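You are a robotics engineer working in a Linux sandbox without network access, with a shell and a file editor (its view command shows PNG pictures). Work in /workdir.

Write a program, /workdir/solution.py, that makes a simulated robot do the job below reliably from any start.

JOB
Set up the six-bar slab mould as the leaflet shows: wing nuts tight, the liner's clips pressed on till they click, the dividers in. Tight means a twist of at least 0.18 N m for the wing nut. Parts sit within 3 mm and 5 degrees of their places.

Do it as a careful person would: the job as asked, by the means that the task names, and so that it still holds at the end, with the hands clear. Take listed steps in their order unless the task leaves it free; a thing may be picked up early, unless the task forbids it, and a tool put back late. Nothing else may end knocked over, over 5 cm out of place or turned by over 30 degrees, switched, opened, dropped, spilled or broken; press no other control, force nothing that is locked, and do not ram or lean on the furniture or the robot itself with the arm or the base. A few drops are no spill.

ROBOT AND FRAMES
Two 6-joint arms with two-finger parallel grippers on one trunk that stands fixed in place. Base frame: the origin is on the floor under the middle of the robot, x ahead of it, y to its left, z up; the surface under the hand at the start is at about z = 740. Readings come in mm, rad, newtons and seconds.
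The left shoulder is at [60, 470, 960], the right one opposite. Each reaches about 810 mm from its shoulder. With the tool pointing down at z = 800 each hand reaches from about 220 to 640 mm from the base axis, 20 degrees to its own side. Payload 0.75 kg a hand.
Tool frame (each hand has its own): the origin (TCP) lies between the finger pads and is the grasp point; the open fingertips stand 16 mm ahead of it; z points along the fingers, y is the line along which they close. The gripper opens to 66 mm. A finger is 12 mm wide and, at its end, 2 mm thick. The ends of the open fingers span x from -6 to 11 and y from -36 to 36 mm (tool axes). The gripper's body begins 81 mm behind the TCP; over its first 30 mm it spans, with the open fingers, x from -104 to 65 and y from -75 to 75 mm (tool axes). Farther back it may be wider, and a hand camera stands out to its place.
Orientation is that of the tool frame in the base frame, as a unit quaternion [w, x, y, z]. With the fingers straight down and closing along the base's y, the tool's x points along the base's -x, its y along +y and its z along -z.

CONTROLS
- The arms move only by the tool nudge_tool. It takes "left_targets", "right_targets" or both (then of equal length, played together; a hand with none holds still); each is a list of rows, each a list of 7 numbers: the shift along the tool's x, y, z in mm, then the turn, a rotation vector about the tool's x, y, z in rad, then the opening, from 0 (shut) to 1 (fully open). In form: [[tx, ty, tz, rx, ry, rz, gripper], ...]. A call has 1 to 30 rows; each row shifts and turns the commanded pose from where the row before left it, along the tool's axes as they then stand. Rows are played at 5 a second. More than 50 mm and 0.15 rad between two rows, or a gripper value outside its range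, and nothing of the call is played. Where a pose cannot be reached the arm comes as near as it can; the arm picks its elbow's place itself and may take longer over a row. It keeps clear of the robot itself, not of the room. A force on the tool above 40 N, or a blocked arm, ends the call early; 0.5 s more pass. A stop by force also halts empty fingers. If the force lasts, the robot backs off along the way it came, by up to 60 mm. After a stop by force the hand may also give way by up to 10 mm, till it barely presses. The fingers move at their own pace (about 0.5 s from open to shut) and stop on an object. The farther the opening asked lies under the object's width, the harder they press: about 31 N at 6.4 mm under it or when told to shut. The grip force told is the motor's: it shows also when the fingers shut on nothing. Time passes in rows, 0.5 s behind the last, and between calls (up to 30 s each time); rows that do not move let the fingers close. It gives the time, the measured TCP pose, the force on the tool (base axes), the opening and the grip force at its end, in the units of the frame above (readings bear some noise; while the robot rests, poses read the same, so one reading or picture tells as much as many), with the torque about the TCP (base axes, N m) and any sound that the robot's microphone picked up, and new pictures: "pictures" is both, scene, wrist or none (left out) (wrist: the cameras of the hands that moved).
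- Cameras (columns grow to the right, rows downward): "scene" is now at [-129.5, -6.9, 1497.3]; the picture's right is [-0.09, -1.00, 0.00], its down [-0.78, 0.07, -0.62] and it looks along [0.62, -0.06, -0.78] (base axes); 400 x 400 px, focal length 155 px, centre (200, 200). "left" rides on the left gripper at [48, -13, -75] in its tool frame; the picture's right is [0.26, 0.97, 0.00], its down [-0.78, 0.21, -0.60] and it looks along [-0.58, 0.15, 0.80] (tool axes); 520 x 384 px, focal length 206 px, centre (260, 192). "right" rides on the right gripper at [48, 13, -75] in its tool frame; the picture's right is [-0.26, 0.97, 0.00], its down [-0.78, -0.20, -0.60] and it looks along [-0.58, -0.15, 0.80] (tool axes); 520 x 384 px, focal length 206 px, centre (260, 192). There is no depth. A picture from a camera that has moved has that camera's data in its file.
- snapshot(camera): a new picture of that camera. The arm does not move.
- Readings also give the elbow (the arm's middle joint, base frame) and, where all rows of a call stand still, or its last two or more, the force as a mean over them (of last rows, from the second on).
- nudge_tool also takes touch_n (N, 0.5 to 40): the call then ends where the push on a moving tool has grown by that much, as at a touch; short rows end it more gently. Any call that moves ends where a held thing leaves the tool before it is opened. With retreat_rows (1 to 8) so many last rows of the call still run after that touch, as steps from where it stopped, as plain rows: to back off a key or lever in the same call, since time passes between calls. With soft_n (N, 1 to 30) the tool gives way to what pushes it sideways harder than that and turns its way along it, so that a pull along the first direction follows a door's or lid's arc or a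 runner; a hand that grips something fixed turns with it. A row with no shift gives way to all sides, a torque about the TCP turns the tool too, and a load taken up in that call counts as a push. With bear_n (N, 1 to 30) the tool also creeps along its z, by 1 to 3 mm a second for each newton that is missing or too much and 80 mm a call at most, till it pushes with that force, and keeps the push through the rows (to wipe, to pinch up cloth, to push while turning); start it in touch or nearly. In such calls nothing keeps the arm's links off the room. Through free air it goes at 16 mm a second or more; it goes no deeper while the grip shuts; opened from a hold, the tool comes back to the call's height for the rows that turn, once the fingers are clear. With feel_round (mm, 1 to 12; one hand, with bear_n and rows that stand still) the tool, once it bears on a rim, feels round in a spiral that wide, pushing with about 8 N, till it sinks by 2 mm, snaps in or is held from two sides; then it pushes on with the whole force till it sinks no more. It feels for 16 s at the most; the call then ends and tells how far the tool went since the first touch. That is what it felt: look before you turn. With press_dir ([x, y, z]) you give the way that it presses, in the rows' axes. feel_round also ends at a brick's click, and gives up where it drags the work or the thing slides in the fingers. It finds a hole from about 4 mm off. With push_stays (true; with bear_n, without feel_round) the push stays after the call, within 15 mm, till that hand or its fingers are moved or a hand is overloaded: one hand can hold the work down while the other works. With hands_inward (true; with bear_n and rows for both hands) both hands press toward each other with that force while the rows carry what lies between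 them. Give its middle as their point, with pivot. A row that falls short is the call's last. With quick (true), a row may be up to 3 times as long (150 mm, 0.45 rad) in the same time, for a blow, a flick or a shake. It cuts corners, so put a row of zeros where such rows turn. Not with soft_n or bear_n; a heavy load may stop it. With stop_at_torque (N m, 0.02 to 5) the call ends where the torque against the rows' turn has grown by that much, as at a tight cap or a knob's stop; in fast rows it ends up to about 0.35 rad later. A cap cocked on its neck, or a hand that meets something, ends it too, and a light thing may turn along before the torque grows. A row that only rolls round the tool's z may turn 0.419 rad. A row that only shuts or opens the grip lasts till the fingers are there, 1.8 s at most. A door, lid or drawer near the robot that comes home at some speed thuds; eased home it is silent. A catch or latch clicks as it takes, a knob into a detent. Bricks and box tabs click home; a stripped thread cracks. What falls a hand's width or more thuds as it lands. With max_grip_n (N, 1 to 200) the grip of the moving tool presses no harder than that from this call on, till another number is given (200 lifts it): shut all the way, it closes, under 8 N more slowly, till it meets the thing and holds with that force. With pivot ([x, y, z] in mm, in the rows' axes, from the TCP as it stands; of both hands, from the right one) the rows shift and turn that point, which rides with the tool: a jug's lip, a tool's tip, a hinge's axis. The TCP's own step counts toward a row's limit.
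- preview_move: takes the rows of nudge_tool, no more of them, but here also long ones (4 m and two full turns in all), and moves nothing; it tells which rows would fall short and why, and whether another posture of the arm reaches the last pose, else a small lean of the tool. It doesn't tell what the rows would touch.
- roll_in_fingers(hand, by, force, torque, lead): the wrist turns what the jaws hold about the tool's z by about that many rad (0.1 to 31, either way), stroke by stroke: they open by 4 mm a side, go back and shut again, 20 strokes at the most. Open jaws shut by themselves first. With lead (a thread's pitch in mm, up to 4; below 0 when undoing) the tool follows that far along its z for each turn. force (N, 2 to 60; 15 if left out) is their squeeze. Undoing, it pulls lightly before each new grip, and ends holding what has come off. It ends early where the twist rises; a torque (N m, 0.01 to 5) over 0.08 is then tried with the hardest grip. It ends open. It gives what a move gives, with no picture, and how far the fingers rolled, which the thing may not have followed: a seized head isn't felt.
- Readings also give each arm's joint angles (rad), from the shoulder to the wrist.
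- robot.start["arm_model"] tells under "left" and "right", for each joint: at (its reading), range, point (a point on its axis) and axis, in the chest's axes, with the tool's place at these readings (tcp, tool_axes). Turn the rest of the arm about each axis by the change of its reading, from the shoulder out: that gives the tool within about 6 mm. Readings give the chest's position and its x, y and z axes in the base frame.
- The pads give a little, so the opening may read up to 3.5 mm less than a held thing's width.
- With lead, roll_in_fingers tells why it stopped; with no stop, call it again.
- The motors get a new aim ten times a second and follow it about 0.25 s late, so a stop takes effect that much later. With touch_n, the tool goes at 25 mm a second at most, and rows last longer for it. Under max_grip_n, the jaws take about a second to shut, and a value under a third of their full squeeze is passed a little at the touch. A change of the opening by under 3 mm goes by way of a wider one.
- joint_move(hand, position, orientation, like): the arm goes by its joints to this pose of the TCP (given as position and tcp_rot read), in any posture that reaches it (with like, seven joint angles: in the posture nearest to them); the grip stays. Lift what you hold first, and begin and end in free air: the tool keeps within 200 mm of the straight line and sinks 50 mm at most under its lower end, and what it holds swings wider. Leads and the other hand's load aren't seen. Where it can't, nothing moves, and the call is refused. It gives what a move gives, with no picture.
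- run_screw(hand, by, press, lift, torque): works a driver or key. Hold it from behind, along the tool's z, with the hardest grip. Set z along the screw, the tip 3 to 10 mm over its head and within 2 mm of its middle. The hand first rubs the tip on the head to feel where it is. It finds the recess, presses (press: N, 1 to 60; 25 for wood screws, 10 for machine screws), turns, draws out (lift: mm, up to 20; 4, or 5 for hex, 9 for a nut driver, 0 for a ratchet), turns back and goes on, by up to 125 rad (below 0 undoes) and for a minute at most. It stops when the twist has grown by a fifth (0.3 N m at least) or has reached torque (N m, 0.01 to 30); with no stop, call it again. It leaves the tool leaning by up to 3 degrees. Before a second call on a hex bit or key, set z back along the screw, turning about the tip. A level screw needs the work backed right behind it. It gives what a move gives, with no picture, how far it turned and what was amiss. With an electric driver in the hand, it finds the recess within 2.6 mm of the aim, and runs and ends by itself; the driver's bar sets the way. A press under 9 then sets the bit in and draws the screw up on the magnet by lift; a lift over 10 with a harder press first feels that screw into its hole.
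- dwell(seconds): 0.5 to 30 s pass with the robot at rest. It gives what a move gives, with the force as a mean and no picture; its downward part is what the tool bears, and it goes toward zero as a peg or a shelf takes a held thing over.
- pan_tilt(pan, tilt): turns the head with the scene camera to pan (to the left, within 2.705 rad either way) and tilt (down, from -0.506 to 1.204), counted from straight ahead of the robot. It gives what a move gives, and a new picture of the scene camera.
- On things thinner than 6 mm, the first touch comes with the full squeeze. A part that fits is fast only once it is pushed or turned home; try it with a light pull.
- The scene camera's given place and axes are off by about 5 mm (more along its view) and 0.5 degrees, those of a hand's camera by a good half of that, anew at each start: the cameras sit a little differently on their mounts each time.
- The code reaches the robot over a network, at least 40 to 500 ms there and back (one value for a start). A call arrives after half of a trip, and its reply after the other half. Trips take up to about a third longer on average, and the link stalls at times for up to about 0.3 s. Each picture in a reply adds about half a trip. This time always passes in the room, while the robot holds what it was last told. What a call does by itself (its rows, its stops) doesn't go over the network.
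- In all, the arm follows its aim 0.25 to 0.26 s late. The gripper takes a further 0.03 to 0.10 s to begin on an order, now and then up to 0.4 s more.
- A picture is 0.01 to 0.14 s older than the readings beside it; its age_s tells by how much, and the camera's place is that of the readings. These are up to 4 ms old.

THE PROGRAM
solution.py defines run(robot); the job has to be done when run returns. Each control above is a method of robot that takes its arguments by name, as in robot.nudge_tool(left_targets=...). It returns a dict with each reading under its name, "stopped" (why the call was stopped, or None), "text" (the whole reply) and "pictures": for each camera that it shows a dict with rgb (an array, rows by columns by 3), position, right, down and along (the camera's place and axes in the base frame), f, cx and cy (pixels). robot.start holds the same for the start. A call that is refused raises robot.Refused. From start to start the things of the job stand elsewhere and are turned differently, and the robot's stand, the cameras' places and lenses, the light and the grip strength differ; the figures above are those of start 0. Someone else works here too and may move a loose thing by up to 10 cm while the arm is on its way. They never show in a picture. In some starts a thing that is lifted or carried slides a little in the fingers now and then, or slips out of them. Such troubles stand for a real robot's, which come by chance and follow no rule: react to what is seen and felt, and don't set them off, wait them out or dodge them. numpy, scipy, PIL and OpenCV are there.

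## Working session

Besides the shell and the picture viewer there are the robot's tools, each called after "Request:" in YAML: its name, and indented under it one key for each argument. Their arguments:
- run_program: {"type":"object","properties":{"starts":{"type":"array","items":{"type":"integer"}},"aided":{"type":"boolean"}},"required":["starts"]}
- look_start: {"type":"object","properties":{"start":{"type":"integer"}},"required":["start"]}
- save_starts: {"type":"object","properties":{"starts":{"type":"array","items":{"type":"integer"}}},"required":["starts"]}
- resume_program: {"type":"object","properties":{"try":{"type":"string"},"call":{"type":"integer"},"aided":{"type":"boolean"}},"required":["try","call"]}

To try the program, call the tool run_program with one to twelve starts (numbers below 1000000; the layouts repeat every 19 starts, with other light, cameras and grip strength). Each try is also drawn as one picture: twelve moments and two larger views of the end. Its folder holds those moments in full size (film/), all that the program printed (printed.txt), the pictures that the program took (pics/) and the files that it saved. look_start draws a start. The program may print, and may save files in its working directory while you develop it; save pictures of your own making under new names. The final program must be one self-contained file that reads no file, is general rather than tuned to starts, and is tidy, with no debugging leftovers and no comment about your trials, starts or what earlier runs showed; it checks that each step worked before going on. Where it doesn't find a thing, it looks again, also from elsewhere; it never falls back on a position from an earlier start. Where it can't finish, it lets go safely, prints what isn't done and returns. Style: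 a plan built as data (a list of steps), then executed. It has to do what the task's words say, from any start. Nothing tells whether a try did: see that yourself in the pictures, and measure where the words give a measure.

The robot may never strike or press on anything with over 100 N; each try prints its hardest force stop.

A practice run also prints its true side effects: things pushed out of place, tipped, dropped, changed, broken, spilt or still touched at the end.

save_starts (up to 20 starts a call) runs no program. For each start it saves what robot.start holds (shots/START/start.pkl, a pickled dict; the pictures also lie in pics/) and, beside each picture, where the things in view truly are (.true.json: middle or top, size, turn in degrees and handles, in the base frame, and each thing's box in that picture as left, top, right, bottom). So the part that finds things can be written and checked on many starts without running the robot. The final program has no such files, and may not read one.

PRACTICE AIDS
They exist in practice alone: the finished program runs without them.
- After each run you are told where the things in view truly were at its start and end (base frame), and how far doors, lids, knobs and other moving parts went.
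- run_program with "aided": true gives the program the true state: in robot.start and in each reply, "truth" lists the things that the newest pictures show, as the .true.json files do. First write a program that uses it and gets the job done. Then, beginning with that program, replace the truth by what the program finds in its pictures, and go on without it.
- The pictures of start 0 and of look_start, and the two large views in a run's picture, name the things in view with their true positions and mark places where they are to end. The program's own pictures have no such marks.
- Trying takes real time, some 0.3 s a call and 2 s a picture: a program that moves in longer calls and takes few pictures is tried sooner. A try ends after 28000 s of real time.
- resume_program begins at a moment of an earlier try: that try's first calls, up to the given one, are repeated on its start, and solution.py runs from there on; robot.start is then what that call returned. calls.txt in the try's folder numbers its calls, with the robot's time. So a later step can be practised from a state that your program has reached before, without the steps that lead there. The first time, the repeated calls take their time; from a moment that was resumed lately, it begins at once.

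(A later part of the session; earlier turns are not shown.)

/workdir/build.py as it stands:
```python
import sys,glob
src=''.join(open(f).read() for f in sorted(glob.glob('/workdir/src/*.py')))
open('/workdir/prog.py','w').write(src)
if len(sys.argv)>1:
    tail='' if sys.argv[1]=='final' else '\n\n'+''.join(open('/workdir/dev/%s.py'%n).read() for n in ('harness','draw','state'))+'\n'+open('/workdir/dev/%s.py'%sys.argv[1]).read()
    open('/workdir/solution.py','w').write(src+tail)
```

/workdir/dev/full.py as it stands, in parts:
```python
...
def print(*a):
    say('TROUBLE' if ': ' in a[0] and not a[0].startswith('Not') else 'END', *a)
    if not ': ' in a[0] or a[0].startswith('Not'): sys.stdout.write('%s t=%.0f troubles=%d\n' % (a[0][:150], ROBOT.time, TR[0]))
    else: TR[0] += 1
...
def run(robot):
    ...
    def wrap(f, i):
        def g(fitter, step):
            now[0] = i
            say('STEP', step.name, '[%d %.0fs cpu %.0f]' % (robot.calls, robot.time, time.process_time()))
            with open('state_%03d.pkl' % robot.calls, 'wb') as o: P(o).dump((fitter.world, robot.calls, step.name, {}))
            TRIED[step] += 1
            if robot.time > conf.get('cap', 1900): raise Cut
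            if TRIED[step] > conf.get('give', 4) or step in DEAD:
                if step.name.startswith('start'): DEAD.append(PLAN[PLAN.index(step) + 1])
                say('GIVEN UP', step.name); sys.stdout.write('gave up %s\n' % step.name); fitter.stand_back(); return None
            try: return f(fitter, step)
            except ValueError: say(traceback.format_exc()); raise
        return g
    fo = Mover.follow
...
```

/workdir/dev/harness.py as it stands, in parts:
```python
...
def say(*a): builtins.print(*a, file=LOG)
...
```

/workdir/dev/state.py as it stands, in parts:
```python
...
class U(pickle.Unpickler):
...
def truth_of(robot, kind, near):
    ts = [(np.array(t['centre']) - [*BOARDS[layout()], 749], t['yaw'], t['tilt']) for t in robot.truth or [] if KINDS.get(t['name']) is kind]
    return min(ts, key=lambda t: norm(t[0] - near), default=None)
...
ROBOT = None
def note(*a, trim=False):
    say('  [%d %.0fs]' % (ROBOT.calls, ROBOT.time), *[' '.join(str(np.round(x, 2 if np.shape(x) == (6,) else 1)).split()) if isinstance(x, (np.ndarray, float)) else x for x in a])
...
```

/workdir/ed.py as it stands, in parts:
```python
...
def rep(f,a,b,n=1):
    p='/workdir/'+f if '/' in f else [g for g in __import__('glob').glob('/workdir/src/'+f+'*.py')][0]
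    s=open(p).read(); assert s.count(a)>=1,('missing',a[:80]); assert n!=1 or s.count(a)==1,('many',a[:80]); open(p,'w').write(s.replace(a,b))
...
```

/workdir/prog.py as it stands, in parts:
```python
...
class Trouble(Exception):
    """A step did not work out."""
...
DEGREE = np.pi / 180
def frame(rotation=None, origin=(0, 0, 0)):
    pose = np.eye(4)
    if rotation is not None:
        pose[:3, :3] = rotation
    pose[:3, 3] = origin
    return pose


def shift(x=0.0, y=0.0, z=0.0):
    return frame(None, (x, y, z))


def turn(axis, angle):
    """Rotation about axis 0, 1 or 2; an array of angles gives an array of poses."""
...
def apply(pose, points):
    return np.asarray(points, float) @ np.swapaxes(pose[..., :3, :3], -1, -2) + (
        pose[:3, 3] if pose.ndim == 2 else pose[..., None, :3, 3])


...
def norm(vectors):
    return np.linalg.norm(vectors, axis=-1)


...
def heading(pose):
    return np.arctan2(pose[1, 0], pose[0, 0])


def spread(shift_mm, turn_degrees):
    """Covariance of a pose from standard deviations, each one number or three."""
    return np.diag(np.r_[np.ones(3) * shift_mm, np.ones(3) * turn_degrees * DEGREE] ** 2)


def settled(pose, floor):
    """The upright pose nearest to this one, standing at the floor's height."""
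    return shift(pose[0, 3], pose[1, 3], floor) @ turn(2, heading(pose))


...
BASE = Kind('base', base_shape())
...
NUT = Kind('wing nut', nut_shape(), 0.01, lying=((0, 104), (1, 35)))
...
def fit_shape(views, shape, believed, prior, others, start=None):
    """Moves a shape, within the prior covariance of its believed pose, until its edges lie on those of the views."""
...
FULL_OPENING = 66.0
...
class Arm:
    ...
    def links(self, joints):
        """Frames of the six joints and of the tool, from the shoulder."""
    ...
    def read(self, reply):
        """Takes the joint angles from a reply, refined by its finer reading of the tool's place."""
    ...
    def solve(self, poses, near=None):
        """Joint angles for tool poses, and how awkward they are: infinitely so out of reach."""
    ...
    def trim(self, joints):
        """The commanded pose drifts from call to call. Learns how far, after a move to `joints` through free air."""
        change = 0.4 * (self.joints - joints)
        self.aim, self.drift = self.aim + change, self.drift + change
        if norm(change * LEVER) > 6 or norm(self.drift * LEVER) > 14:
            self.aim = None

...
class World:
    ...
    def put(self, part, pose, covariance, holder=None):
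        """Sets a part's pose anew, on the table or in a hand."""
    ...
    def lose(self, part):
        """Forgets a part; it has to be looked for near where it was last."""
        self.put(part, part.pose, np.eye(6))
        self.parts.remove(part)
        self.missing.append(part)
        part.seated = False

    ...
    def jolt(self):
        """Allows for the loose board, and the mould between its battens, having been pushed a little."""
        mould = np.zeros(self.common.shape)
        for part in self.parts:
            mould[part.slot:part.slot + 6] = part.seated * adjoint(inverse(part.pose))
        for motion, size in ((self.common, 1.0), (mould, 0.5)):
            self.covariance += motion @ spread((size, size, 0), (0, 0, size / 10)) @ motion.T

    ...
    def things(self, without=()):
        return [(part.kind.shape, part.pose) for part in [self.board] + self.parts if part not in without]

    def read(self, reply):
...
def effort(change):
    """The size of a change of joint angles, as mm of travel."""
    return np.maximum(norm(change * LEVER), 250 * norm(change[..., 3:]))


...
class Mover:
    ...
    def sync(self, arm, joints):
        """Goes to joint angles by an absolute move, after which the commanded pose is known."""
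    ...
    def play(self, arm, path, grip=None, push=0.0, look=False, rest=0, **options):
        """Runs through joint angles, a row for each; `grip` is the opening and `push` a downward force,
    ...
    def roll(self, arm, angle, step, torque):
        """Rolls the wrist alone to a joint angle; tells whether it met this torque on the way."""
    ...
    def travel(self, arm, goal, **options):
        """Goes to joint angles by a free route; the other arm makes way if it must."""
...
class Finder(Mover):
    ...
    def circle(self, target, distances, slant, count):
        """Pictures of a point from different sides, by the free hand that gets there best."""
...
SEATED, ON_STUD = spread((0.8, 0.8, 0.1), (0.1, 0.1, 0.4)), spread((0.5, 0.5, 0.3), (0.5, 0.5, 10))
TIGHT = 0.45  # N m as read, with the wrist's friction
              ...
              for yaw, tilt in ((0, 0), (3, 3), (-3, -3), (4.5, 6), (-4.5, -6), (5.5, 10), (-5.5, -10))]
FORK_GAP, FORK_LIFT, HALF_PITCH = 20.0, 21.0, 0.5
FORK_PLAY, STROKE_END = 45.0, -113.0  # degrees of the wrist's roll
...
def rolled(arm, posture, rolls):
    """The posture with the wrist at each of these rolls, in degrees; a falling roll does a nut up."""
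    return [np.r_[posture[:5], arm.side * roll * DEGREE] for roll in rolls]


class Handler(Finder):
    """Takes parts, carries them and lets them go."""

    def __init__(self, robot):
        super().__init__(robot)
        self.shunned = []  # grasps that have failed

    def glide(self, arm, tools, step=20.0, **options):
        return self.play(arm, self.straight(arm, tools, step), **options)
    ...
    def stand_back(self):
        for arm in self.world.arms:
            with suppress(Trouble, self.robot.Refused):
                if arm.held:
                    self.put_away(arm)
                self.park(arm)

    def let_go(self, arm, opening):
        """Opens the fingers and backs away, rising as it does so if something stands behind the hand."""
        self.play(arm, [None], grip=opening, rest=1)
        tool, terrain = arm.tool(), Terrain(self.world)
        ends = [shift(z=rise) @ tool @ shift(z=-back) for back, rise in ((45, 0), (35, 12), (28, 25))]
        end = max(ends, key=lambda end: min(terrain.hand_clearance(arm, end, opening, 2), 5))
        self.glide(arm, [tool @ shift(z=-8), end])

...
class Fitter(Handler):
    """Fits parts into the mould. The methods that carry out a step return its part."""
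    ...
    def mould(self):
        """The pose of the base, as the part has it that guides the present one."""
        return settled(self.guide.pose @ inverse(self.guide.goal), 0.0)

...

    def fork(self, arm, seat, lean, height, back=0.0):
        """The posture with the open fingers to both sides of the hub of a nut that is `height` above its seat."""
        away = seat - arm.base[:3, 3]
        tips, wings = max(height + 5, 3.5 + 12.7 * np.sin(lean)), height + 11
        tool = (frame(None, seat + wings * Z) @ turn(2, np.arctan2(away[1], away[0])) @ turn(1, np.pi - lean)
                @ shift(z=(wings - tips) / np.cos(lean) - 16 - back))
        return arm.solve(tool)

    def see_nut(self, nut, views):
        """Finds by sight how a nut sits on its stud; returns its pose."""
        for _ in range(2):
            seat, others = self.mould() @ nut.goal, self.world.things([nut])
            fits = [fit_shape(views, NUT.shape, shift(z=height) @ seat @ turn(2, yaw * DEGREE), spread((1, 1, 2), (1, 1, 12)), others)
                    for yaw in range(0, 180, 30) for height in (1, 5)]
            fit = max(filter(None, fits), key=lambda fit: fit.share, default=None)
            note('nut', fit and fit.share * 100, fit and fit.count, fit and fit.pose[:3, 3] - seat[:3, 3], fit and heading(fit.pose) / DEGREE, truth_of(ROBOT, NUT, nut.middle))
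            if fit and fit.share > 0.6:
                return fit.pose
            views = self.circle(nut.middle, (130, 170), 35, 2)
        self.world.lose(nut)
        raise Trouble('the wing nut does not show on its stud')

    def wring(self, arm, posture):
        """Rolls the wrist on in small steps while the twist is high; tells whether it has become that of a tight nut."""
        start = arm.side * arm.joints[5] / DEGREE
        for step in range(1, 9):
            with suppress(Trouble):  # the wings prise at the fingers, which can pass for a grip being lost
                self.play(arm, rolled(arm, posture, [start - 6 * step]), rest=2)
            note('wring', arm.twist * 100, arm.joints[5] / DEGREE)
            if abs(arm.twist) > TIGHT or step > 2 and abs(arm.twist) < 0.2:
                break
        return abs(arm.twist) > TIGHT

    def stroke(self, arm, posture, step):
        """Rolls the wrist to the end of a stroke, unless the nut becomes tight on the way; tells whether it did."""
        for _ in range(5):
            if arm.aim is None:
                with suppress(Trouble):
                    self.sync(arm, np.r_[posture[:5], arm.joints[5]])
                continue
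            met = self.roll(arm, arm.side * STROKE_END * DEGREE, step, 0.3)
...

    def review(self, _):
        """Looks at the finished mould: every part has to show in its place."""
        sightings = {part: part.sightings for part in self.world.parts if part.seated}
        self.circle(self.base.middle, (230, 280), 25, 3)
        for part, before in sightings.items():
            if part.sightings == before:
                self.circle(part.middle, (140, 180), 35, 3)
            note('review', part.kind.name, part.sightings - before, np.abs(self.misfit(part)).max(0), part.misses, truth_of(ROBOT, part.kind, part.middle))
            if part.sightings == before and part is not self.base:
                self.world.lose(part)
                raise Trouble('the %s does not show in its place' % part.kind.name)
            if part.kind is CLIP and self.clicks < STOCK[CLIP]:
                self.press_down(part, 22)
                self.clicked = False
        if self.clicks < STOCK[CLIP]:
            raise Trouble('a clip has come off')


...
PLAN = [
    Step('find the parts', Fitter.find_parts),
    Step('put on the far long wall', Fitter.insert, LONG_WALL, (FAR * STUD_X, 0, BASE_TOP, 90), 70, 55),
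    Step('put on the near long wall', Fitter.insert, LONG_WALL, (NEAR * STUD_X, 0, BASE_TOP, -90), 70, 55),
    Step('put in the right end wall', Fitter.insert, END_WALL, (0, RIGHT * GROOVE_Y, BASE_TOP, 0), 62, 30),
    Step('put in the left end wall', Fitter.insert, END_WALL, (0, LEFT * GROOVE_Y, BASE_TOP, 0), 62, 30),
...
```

```bash
cd /workdir && python3 - <<'E'
from ed import *
s=open('src/i_skills.py').read()
a=s.index('    def fork(self'); b=s.index('    def review(self')
new='''    def fork(self, arm, seat, lean, height, back=0.0):
        """The posture with the open fingers to both sides of the hub of a nut that is `height` above its seat.
        It aims at the top of the wings, so that the rising finger drives: the sinking one would climb its wing."""
        away = seat - arm.base[:3, 3]
        tips, wings = max(height + 5, 3.5 + 12.7 * np.sin(lean)), height + 15
        tool = (frame(None, seat + wings * Z) @ turn(2, np.arctan2(away[1], away[0])) @ turn(1, np.pi - lean)
                @ shift(z=(wings - tips) / np.cos(lean) - 16 - back))
        return arm.solve(tool)

    def fit_nut(self, nut, views):
        """The pose in which the views show a nut on its stud, if they do."""
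        seat, others = self.mould() @ nut.goal, self.world.things([nut])
        fits = [fit_shape(views, NUT.shape, shift(z=height) @ seat @ turn(2, yaw * DEGREE), spread((1, 1, 2), (1, 1, 12)), others)
                for yaw in range(0, 180, 30) for height in (1, 5)]
        fit = max(filter(None, fits), key=lambda fit: fit.share, default=None)
        note('nut', fit and fit.share * 100, fit and fit.count, fit and fit.pose[:3, 3] - seat[:3, 3], fit and heading(fit.pose) / DEGREE, truth_of(ROBOT, NUT, nut.middle))
        return fit.pose if fit and fit.share > 0.6 else None

    def see_nut(self, nut, view):
        """Finds by sight how a nut sits on its stud, if need be from other sides too; returns its pose."""
        pose = self.fit_nut(nut, [view])
        if pose is None:
            pose = self.fit_nut(nut, self.circle(nut.middle, (130, 170), 35, 2))
        if pose is None:
            self.world.lose(nut)
            raise Trouble('the wing nut does not show on its stud')
        return pose

    def wring(self, arm, posture):
        """Rolls the wrist on in small steps while the twist is high; tells whether it has become that of a tight nut."""
        start = roll_of(arm)
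        for step in range(1, 9):
            with suppress(Trouble):  # the wings prise at the fingers, which can pass for a grip being lost
                self.play(arm, rolled(arm, posture, [max(start - 6 * step, -168)]), rest=2)
            note('wring', arm.twist * 100, arm.joints[5] / DEGREE)
            if abs(arm.twist) > TIGHT or step > 2 and abs(arm.twist) < 0.2:
                break
        return abs(arm.twist) > TIGHT

    def stroke(self, arm, deep, end, step):
        """Rolls the wrist to an angle, unless the nut becomes tight on the way; tells whether it did."""
        for _ in range(3):
            with suppress(Trouble):
                if arm.aim is None:
                    self.sync(arm, arm.joints)
                met = self.roll(arm, arm.side * end * DEGREE, step, 0.3)
                note('roll', arm.twist * 100, met, roll_of(arm), arm.tool()[:3, 3] - arm.tool(deep)[:3, 3])
                if (met or abs(arm.twist) > 0.25) and self.wring(arm, deep):
                    return True
            if roll_of(arm) < end + 15:
                break
        return False

    def lower_fork(self, arm, high, low, roll, gap):
        """Lowers the fingers to both sides of the wings; tells whether they got there."""
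        down = rolled(arm, low, [roll])
        lead_in = rolled(arm, high, np.linspace(roll_of(arm), roll, int(abs(roll - roll_of(arm)) / 22) + 2)[1:])
        for path in (lead_in + rolled(arm, (high + low) / 2, [roll]), []):
            self.play(arm, path + down + [None, None] + down, grip=gap + 4)
            miss = (arm.tool() - arm.tool(low))[:3, 3]
            note('down', miss)
            if miss[2] > 7:
                return False
            arm.trim(down[0])
            if norm(miss) < 3:
                break
        arm.grip = gap
        return True

    def run_down(self, arm, nut, lean):
        """Turns a nut by half turns, with the fingers as a fork round its hub, till it is tight.
        After each one it looks how far the nut has followed; where it may be seated, the fork reaches deeper."""
        gap, behind = 14.5 + 12 * np.sin(lean), 0.0
        for _ in range(MAX_STROKES):
            seat = apply(self.mould(), nut.goal[:3, 3])
            height = nut.pose[2, 3] - seat[2]
            deep, low, high = (self.fork(arm, seat, lean, height, back)[0] for back in (-9 * np.sin(lean), 0, FORK_LIFT))
            begin = free = astride(arm, low, nut.pose, -20)
            note('stroke', float(height), begin, float(behind))
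            if self.lower_fork(arm, high, low, begin, gap):
                if lean > 8 * DEGREE and (behind > 30 or height < 0.7):
                    self.play(arm, rolled(arm, low, [begin - 15]) + rolled(arm, deep, [begin - 30]))
                    if self.stroke(arm, deep, begin - 85, 0.2):
                        return
                    with suppress(Trouble):
                        self.play(arm, rolled(arm, low, [roll_of(arm)]))
                if self.stroke(arm, deep, STROKE_END, 0.41 if height > 1.2 else 0.2):
                    return
                free = min(roll_of(arm) + FORK_PLAY, begin)
            nut.place = nut.place @ turn(2, heading(arm.tool(rolled(arm, low, [free])[0])) - heading(nut.pose))
            pose = self.fit_nut(nut, [self.lift_fork(arm, low, high, free)])
            pose = nut.pose if pose is None else pose
            behind = astride(arm, low, pose, free - 30) - free
            self.world.put(nut, settled(pose, seat[2] + max(height - PITCH * max(begin - free - behind, 0) / 360, 0)), ON_STUD)
        raise Trouble('the wing nut does not come down')

    def lift_fork(self, arm, low, high, free):
        """Rolls back from the wings, lifts the fingers and winds the wrist up again; returns the view from there."""
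        with suppress(Trouble):
            self.play(arm, rolled(arm, low, ((roll_of(arm) + free) / 2, free)) + rolled(arm, (low + high) / 2, [free]), grip=arm.grip + 4)
        self.world.jolt()
        return self.play(arm, rolled(arm, high, np.linspace(free, 112, 9)), grip=40, look=True)

    def tighten(self, step):
        self.guide, seat = self.base, apply(self.base.pose, step.place[:3])
        nut = min((part for part in self.world.parts if part.kind is NUT and part.seated), key=lambda part: norm(part.middle - seat))
        arm, lean = min(product(self.world.arms, np.arange(0, 40, 2) * DEGREE),
                        key=lambda choice: self.fork(choice[0], seat, choice[1], 3)[1] + (choice[1] / (14 * DEGREE)) ** 2)
        above, level = self.fork(arm, seat, lean, 6, FORK_LIFT + 10)[0], nut.pose[2, 3]
        note('fork', arm.name, lean / DEGREE)
        view = self.travel(arm, np.r_[above[:5], 0], grip=FULL_OPENING, look=True)
        self.world.put(nut, settled(self.see_nut(nut, view), level), ON_STUD)
        if effort(arm.joints - np.r_[above[:5], 0]) > 30:
            self.travel(arm, np.r_[above[:5], 0])
        self.run_down(arm, nut, lean)
        self.let_go(arm, 30)
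        self.world.jolt()
        pose = self.see_nut(nut, *self.circle(nut.middle, (130, 170), 60, 1))
        self.world.put(nut, settled(pose, np.clip(pose[2, 3], seat[2], seat[2] + 6)), ON_STUD)
        if pose[2, 3] > seat[2] + 3:
            raise Trouble('the wing nut is not down yet')
        return nut

'''
open('src/i_skills.py','w').write(s[:a]+new+s[b:])
rep('i_','FORK_GAP, FORK_LIFT, HALF_PITCH = 20.0, 21.0, 0.5','FORK_LIFT, PITCH, MAX_STROKES = 23.0, 1.0, 30')
rep('i_','''class Handler(Finder):''','''def roll_of(arm):
    return arm.side * arm.joints[5] / DEGREE


def astride(arm, posture, nut_pose, least):
    """The first roll from `least` on at which the wings of a nut lie along the gap between the fingers."""
    rolls = least + np.arange(0, 180, 2)
    tools = arm.base @ arm.links(np.array(rolled(arm, posture, rolls)) + arm.offsets)[6]
    return rolls[np.abs(tools[:, :3, 1] @ nut_pose[:3, 0]).argmin()]


class Handler(Finder):''')
E
python3 - <<'E'
s=open('/workdir/dev/full.py').read()
s=s.replace("""                say('GIVEN UP', step.name); sys.stdout.write('gave up %s\\n' % step.name); fitter.stand_back(); return None""","""                say('GIVEN UP', step.name); sys.stdout.write('gave up %s\\n' % step.name)
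                if not step.name.startswith(conf.get('pass', ('tighten', 'press'))): raise Cut
                fitter.stand_back(); return None""")
open('/workdir/dev/full.py','w').write(s)
E
echo "{None:{'cap':1750,'give':3}}" > skip.txt; python3 build.py full; python3 -m pyflakes prog.py 2>/dev/null | grep -v "'note'\|ROBOT\|truth_of\|BOARDS\|layout" | head; grep -n 'FORK_GAP\|HALF_PITCH' prog.py
cat > u20.py <<'E'
from dv import *
exec(open('/workdir/dev/state.py').read().split('import glob')[0])
def load(f):
    world,calls,name,_=U(open('/workdir/runs/'+f,'rb')).load(); ft=Fitter.__new__(Fitter); ft.world=world; ft.eyes=[]; ft.shunned=[]
    ft.base=ft.guide=next(p for p in world.parts if p.kind is BASE); return ft,next(s for s in PLAN if s.name==name)
if __name__=='__main__':
    f,st=load('044_start38/state_303.pkl'); arm=f.world.arms[0]; nut=[p for p in f.world.parts if p.kind is NUT and p.seated][-1]
    low=f.fork(arm,apply(f.base.pose,st.place[:3]),.49,3)[0]
    for yaw in range(0,180,30):
        r=astride(arm,low,turn(2,yaw*DEGREE),-20); print(yaw,r,heading(arm.tool(rolled(arm,low,[r])[0]))/DEGREE)
E
OMP_NUM_THREADS=1 python3 u20.py
```

```text
0 38 -172.8416060455741
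30 66 -146.19646827272874
60 94 -121.3192908209277
90 120 -97.65016912027379
120 152 -65.2255118985451
150 6 152.84202537395313
```

```bash
cd /workdir && sed -i "s/'\[%d %.0fs cpu %.0f\]' % (robot.calls, robot.time, time.process_time())/'[%d %.0fs cpu %.0f mem %d]' % (robot.calls, robot.time, time.process_time(), __import__('resource').getrusage(0).ru_maxrss \/\/ 1000)/" dev/full.py && python3 build.py full && grep -c ru_maxrss solution.py && rm -rf src_044 && cp -r src src_050; df -h /workdir | tail -1
```

```text
1
/dev/vda        252G  5.6G   76G   7% /
```

Request:
run_program:
  starts: [38,45,39,41,48,42]
  aided: true

```text
start 38: the program ran to its end; ended at 1472 s after 580 calls; force stops 0; side effects: none; picture: runs/050_start38/film.png
truly, at the start (base frame, mm): long wall middle [482.0, 115.0, 780.0], turned 0.0 degrees; end wall middle [552.0, 230.0, 780.0], turned 0.0 degrees; long wall middle [603.0, 361.0, 771.0], turned 172.0 degrees; end wall middle [552.0, 290.0, 780.0], turned 0.0 degrees; small liner middle [584.0, -451.0, 780.0], turned -159.0 degrees; long divider middle [447.0, -380.0, 780.0], turned -90.0 degrees; short divider middle [402.0, -380.0, 780.0], turned -90.0 degrees; short divider middle [357.0, -380.0, 780.0], turned -90.0 degrees; wing nut middle [295.0, 356.0, 749.0], turned 29.0 degrees; wing nut middle [292.0, 166.0, 749.0], turned -96.0 degrees; liner clip middle [335.0, 257.0, 763.0], turned -168.0 degrees; liner clip middle [312.0, 72.0, 759.0], turned 20.0 degrees; liner clip middle [339.0, -275.0, 759.0], turned 85.0 degrees; liner clip middle [346.0, -212.0, 763.0], turned 142.0 degrees; slab mould board middle [482.0, -80.0, 755.0], turned -90.0 degrees; mould base middle [522.0, -80.0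, 791.0], turned -90.0 degrees
truly, at the end (base frame, mm): long wall middle [613.0, -89.0, 795.0], turned 87.0 degrees; end wall middle [545.0, 14.0, 797.0], turned -2.0 degrees; long wall middle [465.0, -83.0, 800.0], turned -93.0 degrees; small liner middle [587.0, -459.0, 780.0], turned -161.0 degrees; long divider middle [453.0, -384.0, 780.0], turned -92.0 degrees; short divider middle [408.0, -382.0, 780.0], turned -92.0 degrees; short divider middle [363.0, -380.0, 780.0], turned -92.0 degrees; wing nut middle [620.0, 38.0, 835.0], turned 125.0 degrees; wing nut middle [382.0, 233.0, 758.0], turned 90.0 degrees; wing nut middle [472.0, 45.0, 840.0], turned 99.0 degrees; liner clip middle [323.0, 253.0, 756.0], turned 9.0 degrees; liner clip middle [313.0, 72.0, 754.0], turned 20.0 degrees; liner clip middle [345.0, -276.0, 759.0], turned 84.0 degrees; liner clip middle [358.0, -212.0, 763.0], turned 140.0 degrees; mould base middle [539.0, -87.0, 794.0], turned -93.0 degrees; slab mould board middle [498.0, -85.0, 755.0], turned -92.0 degrees
gave up start the far left wing nut
cut t=1471

start 45: the program ran to its end; ended at 941 s after 422 calls; force stops 1, the hardest at 40 N; side effects: sm side0 is still touched; sm side0 does not stay where it was left; sm nut1 does not stay where it was left; sm end1 does not stay where it was left; sm nut2 does not stay where it was left; sm base does not stay where it was left; picture: runs/050_start45/film.png
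truly, at the start (base frame, mm): long wall middle [532.0, 215.0, 780.0], turned 0.0 degrees; end wall middle [602.0, 330.0, 780.0], turned 0.0 degrees; long wall middle [532.0, 270.0, 780.0], turned 0.0 degrees; end wall middle [602.0, 390.0, 780.0], turned 0.0 degrees; small liner middle [677.0, -330.0, 780.0], turned -134.0 degrees; long divider middle [497.0, -280.0, 780.0], turned -90.0 degrees; short divider middle [452.0, -280.0, 780.0], turned -90.0 degrees; short divider middle [407.0, -280.0, 780.0], turned -90.0 degrees; wing nut middle [356.0, 376.0, 749.0], turned 91.0 degrees; wing nut middle [544.0, 424.0, 758.0], turned 147.0 degrees; wing nut middle [586.0, 525.0, 749.0], turned -141.0 degrees; wing nut middle [644.0, 430.0, 758.0], turned -169.0 degrees; liner clip middle [354.0, 109.0, 754.0], turned 10.0 degrees; liner clip middle [366.0, -118.0, 759.0], turned -90.0 degrees; liner clip middle [355.0, -232.0, 754.0], turned 7.0 degrees; liner clip middle [438.0, 140.0, 763.0], turned -3.0 degrees
truly, at the end (base frame, mm): long wall middle [554.0, 53.0, 821.0], turned -121.0 degrees; end wall middle [547.0, 175.0, 852.0], turned -31.0 degrees; long wall middle [431.0, 128.0, 859.0], turned -122.0 degrees; end wall middle [468.0, 13.0, 841.0], turned 160.0 degrees; small liner middle [677.0, -330.0, 780.0], turned -134.0 degrees; long divider middle [497.0, -280.0, 780.0], turned -90.0 degrees; short divider middle [452.0, -280.0, 780.0], turned -90.0 degrees; short divider middle [407.0, -280.0, 780.0], turned -90.0 degrees; wing nut middle [740.0, 153.0, 746.0], turned -28.0 degrees; wing nut middle [717.0, 27.0, 746.0], turned 51.0 degrees; liner clip middle [354.0, 109.0, 754.0], turned 10.0 degrees; liner clip middle [366.0, -118.0, 759.0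], turned -90.0 degrees; liner clip middle [355.0, -232.0, 754.0], turned 7.0 degrees; mould base middle [490.0, 92.0, 832.0], turned -122.0 degrees; slab mould board middle [532.0, 20.0, 755.0], turned -90.0 degrees; leaflet middle [840.0, 23.0, 873.0], turned -98.0 degrees
gave up start the far left wing nut
cut t=940

start 39: the program ran to its end; ended at 1773 s after 787 calls; force stops 0; side effects: none; picture: runs/050_start39/film.png
truly, at the start (base frame, mm): long wall middle [532.0, 165.0, 780.0], turned 0.0 degrees; end wall middle [602.0, 280.0, 780.0], turned 0.0 degrees; long wall middle [625.0, 209.0, 780.0], turned -2.0 degrees; end wall middle [602.0, 340.0, 780.0], turned 0.0 degrees; small liner middle [671.0, -388.0, 780.0], turned 113.0 degrees; long divider middle [497.0, -330.0, 780.0], turned -90.0 degrees; short divider middle [452.0, -330.0, 780.0], turned -90.0 degrees; short divider middle [407.0, -330.0, 780.0], turned -90.0 degrees; wing nut middle [345.0, 127.0, 749.0], turned 58.0 degrees; wing nut middle [345.0, 64.0, 749.0], turned 151.0 degrees; wing nut middle [442.0, 439.0, 749.0], turned 131.0 degrees; liner clip middle [364.0, 302.0, 759.0], turned -127.0 degrees; liner clip middle [387.0, 17.0, 759.0], turned -77.0 degrees; liner clip middle [379.0, -175.0, 759.0], turned -51.0 degrees; slab mould board middle [532.0, -30.0, 755.0], turned -90.0 degrees; mould base middle [572.0, -30.0, 791.0], turned -90.0 degrees
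truly, at the end (base frame, mm): long wall middle [659.0, -33.0, 794.0], turned -91.0 degrees; end wall middle [588.0, 69.0, 794.0], turned -1.0 degrees; long wall middle [511.0, -31.0, 794.0], turned -91.0 degrees; end wall middle [583.0, -133.0, 794.0], turned 179.0 degrees; small liner middle [586.0, -31.0, 794.0], turned 89.0 degrees; long divider middle [503.0, -331.0, 780.0], turned -91.0 degrees; short divider middle [458.0, -330.0, 780.0], turned -91.0 degrees; short divider middle [413.0, -329.0, 780.0], turned -91.0 degrees; wing nut middle [508.0, -159.0, 835.0], turned -83.0 degrees; wing nut middle [514.0, 97.0, 835.0], turned -70.0 degrees; wing nut middle [656.0, -162.0, 835.0], turned -171.0 degrees; wing nut middle [661.0, 94.0, 835.0], turned -96.0 degrees; liner clip middle [659.0, 29.0, 824.0], turned -94.0 degrees; liner clip middle [656.0, -95.0, 824.0], turned -91.0 degrees; liner clip middle [384.0, -174.0, 759.0], turned -53.0 degrees; liner clip middle [416.0, -62.0, 763.0], turned 179.0 degrees
cut t=1772

start 41: the program ran to its end; ended at 365 s after 149 calls; force stops 0; side effects: none; picture: runs/050_start41/film.png
truly, at the start (base frame, mm): long wall middle [532.0, 165.0, 780.0], turned 0.0 degrees; end wall middle [602.0, 280.0, 780.0], turned 0.0 degrees; long wall middle [653.0, 446.0, 754.0], turned -171.0 degrees; end wall middle [602.0, 340.0, 780.0], turned 0.0 degrees; small liner middle [618.0, -415.0, 780.0], turned 96.0 degrees; long divider middle [497.0, -330.0, 780.0], turned -90.0 degrees; short divider middle [452.0, -330.0, 780.0], turned -90.0 degrees; short divider middle [407.0, -330.0, 780.0], turned -90.0 degrees; wing nut middle [457.0, 315.0, 758.0], turned -119.0 degrees; wing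 nut middle [569.0, 308.0, 758.0], turned 6.0 degrees; wing nut middle [408.0, 347.0, 758.0], turned -41.0 degrees; wing nut middle [397.0, 95.0, 758.0], turned -157.0 degrees; liner clip middle [480.0, 222.0, 763.0], turned -135.0 degrees; liner clip middle [358.0, 41.0, 754.0], turned -174.0 degrees; liner clip middle [417.0, -107.0, 763.0], turned -41.0 degrees; liner clip middle [364.0, -246.0, 759.0], turned 64.0 degrees
truly, at the end (base frame, mm): long wall middle [646.0, -31.0, 794.0], turned -90.0 degrees; end wall middle [572.0, -131.0, 794.0], turned 180.0 degrees; long wall middle [497.0, -29.0, 794.0], turned -90.0 degrees; end wall middle [596.0, 339.0, 780.0], turned -1.0 degrees; small liner middle [618.0, -415.0, 780.0], turned 96.0 degrees; long divider middle [497.0, -330.0, 780.0], turned -90.0 degrees; short divider middle [452.0, -330.0, 780.0], turned -90.0 degrees; short divider middle [407.0, -330.0, 780.0], turned -90.0 degrees; wing nut middle [457.0, 315.0, 758.0], turned -119.0 degrees; wing nut middle [408.0, 347.0, 758.0], turned -41.0 degrees; liner clip middle [480.0, 222.0, 763.0], turned -135.0 degrees; liner clip middle [358.0, 41.0, 754.0], turned -174.0 degrees; liner clip middle [417.0, -107.0, 763.0], turned -41.0 degrees; liner clip middle [364.0, -246.0, 759.0], turned 64.0 degrees; mould base middle [572.0, -30.0, 791.0], turned -90.0 degrees; slab mould board middle [532.0, -30.0, 755.0], turned -90.0 degrees
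gave up put in the left end wall
cut t=364

start 48: the program ran to its end; ended at 1691 s after 817 calls; force stops 0; side effects: none; picture: runs/050_start48/film.png
truly, at the start (base frame, mm): long wall middle [532.0, 215.0, 780.0], turned 0.0 degrees; end wall middle [602.0, 330.0, 780.0], turned 0.0 degrees; long wall middle [532.0, 270.0, 780.0], turned 0.0 degrees; end wall middle [602.0, 390.0, 780.0], turned 0.0 degrees; small liner middle [597.0, -315.0, 780.0], turned -105.0 degrees; long divider middle [497.0, -280.0, 780.0], turned -90.0 degrees; short divider middle [452.0, -280.0, 780.0], turned -90.0 degrees; short divider middle [407.0, -280.0, 780.0], turned -90.0 degrees; wing nut middle [428.0, 469.0, 746.0], turned -176.0 degrees; liner clip middle [399.0, -83.0, 763.0], turned -38.0 degrees; liner clip middle [356.0, -147.0, 754.0], turned -96.0 degrees; liner clip middle [415.0, -163.0, 763.0], turned 92.0 degrees; liner clip middle [355.0, -284.0, 754.0], turned 107.0 degrees; slab mould board middle [532.0, 20.0, 755.0], turned -90.0 degrees; mould base middle [572.0, 20.0, 791.0], turned -90.0 degrees
truly, at the end (base frame, mm): long wall middle [672.0, 16.0, 802.0], turned -90.0 degrees; end wall middle [597.0, 117.0, 801.0], turned 0.0 degrees; long wall middle [523.0, 15.0, 797.0], turned -90.0 degrees; end wall middle [597.0, -85.0, 798.0], turned 0.0 degrees; small liner middle [603.0, -326.0, 780.0], turned -108.0 degrees; long divider middle [505.0, -286.0, 780.0], turned -93.0 degrees; short divider middle [460.0, -284.0, 780.0], turned -93.0 degrees; short divider middle [415.0, -281.0, 780.0], turned -93.0 degrees; wing nut middle [428.0, 469.0, 746.0], turned -176.0 degrees; wing nut middle [523.0, -114.0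, 835.0], turned 21.0 degrees; liner clip middle [417.0, -84.0, 763.0], turned -41.0 degrees; liner clip middle [356.0, -147.0, 754.0], turned -96.0 degrees; liner clip middle [429.0, -165.0, 763.0], turned 89.0 degrees; liner clip middle [355.0, -284.0, 754.0], turned 107.0 degrees; slab mould board middle [555.0, 12.0, 755.0], turned -93.0 degrees; mould base middle [598.0, 15.0, 796.0], turned -90.0 degrees
gave up start the far left wing nut
cut t=1691

start 42: the program ran to its end; ended at 1560 s after 769 calls; force stops 0; side effects: none; picture: runs/050_start42/film.png
truly, at the start (base frame, mm): long wall middle [432.0, 165.0, 780.0], turned 0.0 degrees; end wall middle [502.0, 280.0, 780.0], turned 0.0 degrees; long wall middle [374.0, 241.0, 780.0], turned 3.0 degrees; end wall middle [502.0, 340.0, 780.0], turned 0.0 degrees; small liner middle [576.0, -370.0, 780.0], turned -175.0 degrees; long divider middle [397.0, -330.0, 780.0], turned -90.0 degrees; short divider middle [352.0, -330.0, 780.0], turned -90.0 degrees; short divider middle [307.0, -330.0, 780.0], turned -90.0 degrees; wing nut middle [363.0, 388.0, 758.0], turned 31.0 degrees; liner clip middle [314.0, -128.0, 763.0], turned 177.0 degrees; liner clip middle [267.0, -11.0, 759.0], turned 165.0 degrees; liner clip middle [262.0, 80.0, 754.0], turned -1.0 degrees; liner clip middle [261.0, -297.0, 754.0], turned -5.0 degrees; slab mould board middle [432.0, -30.0, 755.0], turned -90.0 degrees; mould base middle [472.0, -30.0, 791.0], turned -90.0 degrees
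truly, at the end (base frame, mm): long wall middle [398.0, -29.0, 794.0], turned -90.0 degrees; end wall middle [472.0, 72.0, 794.0], turned 179.0 degrees; long wall middle [546.0, -30.0, 794.0], turned 90.0 degrees; end wall middle [471.0, -131.0, 794.0], turned 180.0 degrees; small liner middle [471.0, -31.0, 794.0], turned 90.0 degrees; long divider middle [472.0, -30.0, 795.0], turned 90.0 degrees; short divider middle [472.0, -60.0, 795.0], turned 0.0 degrees; short divider middle [472.0, -1.0, 795.0], turned 0.0 degrees; wing nut middle [399.0, 99.0, 835.0], turned -178.0 degrees; wing nut middle [545.0, -158.0, 835.0], turned 0.0 degrees; wing nut middle [547.0, 98.0, 835.0], turned -86.0 degrees; wing nut middle [397.0, -157.0, 835.0], turned 79.0 degrees; liner clip middle [543.0, 31.0, 824.0], turned -90.0 degrees; liner clip middle [543.0, -93.0, 824.0], turned -90.0 degrees; liner clip middle [400.0, 32.0, 824.0], turned 89.0 degrees; liner clip middle [400.0, -92.0, 824.0], turned 90.0 degrees
The mould is set up. t=1560 troubles=1
```

```bash
cd /workdir; cat > sm.sh <<'E'
for d in runs/$1_start*; do echo "== $d $(stat -c %y $d/state_000.pkl | cut -c12-19) $(stat -c %y $d/log.txt | cut -c12-19) $(grep STEP $d/log.txt | tail -1 | cut -c6-)"; grep -h 'TROUBLE\|GIVEN\|^END\|Error' $d/log.txt | cut -c1-170 | sed 's/^TROUBLE //' | uniq -c; done
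E
n=$(ls runs | tail -1 | cut -c1-3); sh sm.sh $n
```

```text
== runs/050_start38 12:51:30 13:17:49 start the far left wing nut [580 1471s cpu 259 mem 411]
      1 tighten the far left wing nut: the wing nut does not come down
      1 tighten the far left wing nut: the wing nut does not show on its stud
      1 start the far left wing nut: the thread of the wing nut does not catch
      1 start the far left wing nut: the right arm finds no way back
      1 GIVEN UP start the far left wing nut
== runs/050_start39 12:51:27 13:24:49 press on the near right clip [787 1772s cpu 210 mem 416]
      1 put on the near long wall: the left arm finds no free way
      1 tighten the far left wing nut: the wing nut is not down yet
      1 tighten the far left wing nut: the left arm was stopped: stopped in row 2 (left hand): the held thing left the tool; the commanded pose is now the measured one
== runs/050_start41 12:51:27 12:59:18 put in the left end wall [149 364s cpu 94 mem 411]
      1 put on the near long wall: the fingers do not get round the long wall
      1 put in the right end wall: the end wall slipped out of the fingers
      3 put in the left end wall: the left arm finds no free way
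      1 GIVEN UP put in the left end wall
== runs/050_start42 12:51:28 13:22:59 check the mould [759 1534s cpu 281 mem 417]
      1 press on the near left clip: the clip does not go all the way down
      1 END The mould is set up.
== runs/050_start45 12:51:57 13:10:53 start the far left wing nut [422 940s cpu 173 mem 416]
      1 start the far left wing nut: the thread of the wing nut does not catch
      1 tighten the far left wing nut: the wing nut does not show on its stud
      1 start the far left wing nut: the left arm was stopped: stopped in row 6 (left hand): the force on the tool passed its limit at 40 N (the readings are from after t
      1 GIVEN UP start the far left wing nut
== runs/050_start48 12:52:00 13:21:49 start the far left wing nut [817 1691s cpu 238 mem 413]
      1 put in the right end wall: the end wall slipped out of the fingers
      2 tighten the far left wing nut: the wing nut does not come down
      1 tighten the far left wing nut: the wing nut does not show on its stud
      1 start the far left wing nut: the wing nut slipped out of the fingers
      1 start the far left wing nut: the wing nut is not where it was
      1 GIVEN UP start the far left wing nut
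```

```bash
cd /workdir && wc -l src/*.py && cat skip.txt && sh sm.sh 050 | cut -c1-220 | head -150
```

```text
    98 src/a_geometry.py
   214 src/b_shapes.py
   233 src/c_vision.py
   124 src/d_arm.py
   240 src/e_world.py
   222 src/f_moves.py
   339 src/g_find.py
   330 src/h_plan.py
   651 src/i_skills.py
    56 src/j_job.py
  2507 total
{None:{'cap':1750,'give':3}}
== runs/050_start38 12:51:30 13:17:49 start the far left wing nut [580 1471s cpu 259 mem 411]
      1 tighten the far left wing nut: the wing nut does not come down
      1 tighten the far left wing nut: the wing nut does not show on its stud
      1 start the far left wing nut: the thread of the wing nut does not catch
      1 start the far left wing nut: the right arm finds no way back
      1 GIVEN UP start the far left wing nut
== runs/050_start39 12:51:27 13:24:49 press on the near right clip [787 1772s cpu 210 mem 416]
      1 put on the near long wall: the left arm finds no free way
      1 tighten the far left wing nut: the wing nut is not down yet
      1 tighten the far left wing nut: the left arm was stopped: stopped in row 2 (left hand): the held thing left the tool; the commanded pose is now the measured one
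== runs/050_start41 12:51:27 12:59:18 put in the left end wall [149 364s cpu 94 mem 411]
      1 put on the near long wall: the fingers do not get round the long wall
      1 put in the right end wall: the end wall slipped out of the fingers
      3 put in the left end wall: the left arm finds no free way
      1 GIVEN UP put in the left end wall
== runs/050_start42 12:51:28 13:22:59 check the mould [759 1534s cpu 281 mem 417]
      1 press on the near left clip: the clip does not go all the way down
      1 END The mould is set up.
== runs/050_start45 12:51:57 13:10:53 start the far left wing nut [422 940s cpu 173 mem 416]
      1 start the far left wing nut: the thread of the wing nut does not catch
      1 tighten the far left wing nut: the wing nut does not show on its stud
      1 start the far left wing nut: the left arm was stopped: stopped in row 6 (left hand): the force on the tool passed its limit at 40 N (the readings are from after t
      1 GIVEN UP start the far left wing nut
== runs/050_start48 12:52:00 13:21:49 start the far left wing nut [817 1691s cpu 238 mem 413]
      1 put in the right end wall: the end wall slipped out of the fingers
      2 tighten the far left wing nut: the wing nut does not come down
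      1 tighten the far left wing nut: the wing nut does not show on its stud
      1 start the far left wing nut: the wing nut slipped out of the fingers
      1 start the far left wing nut: the wing nut is not where it was
      1 GIVEN UP start the far left wing nut
```

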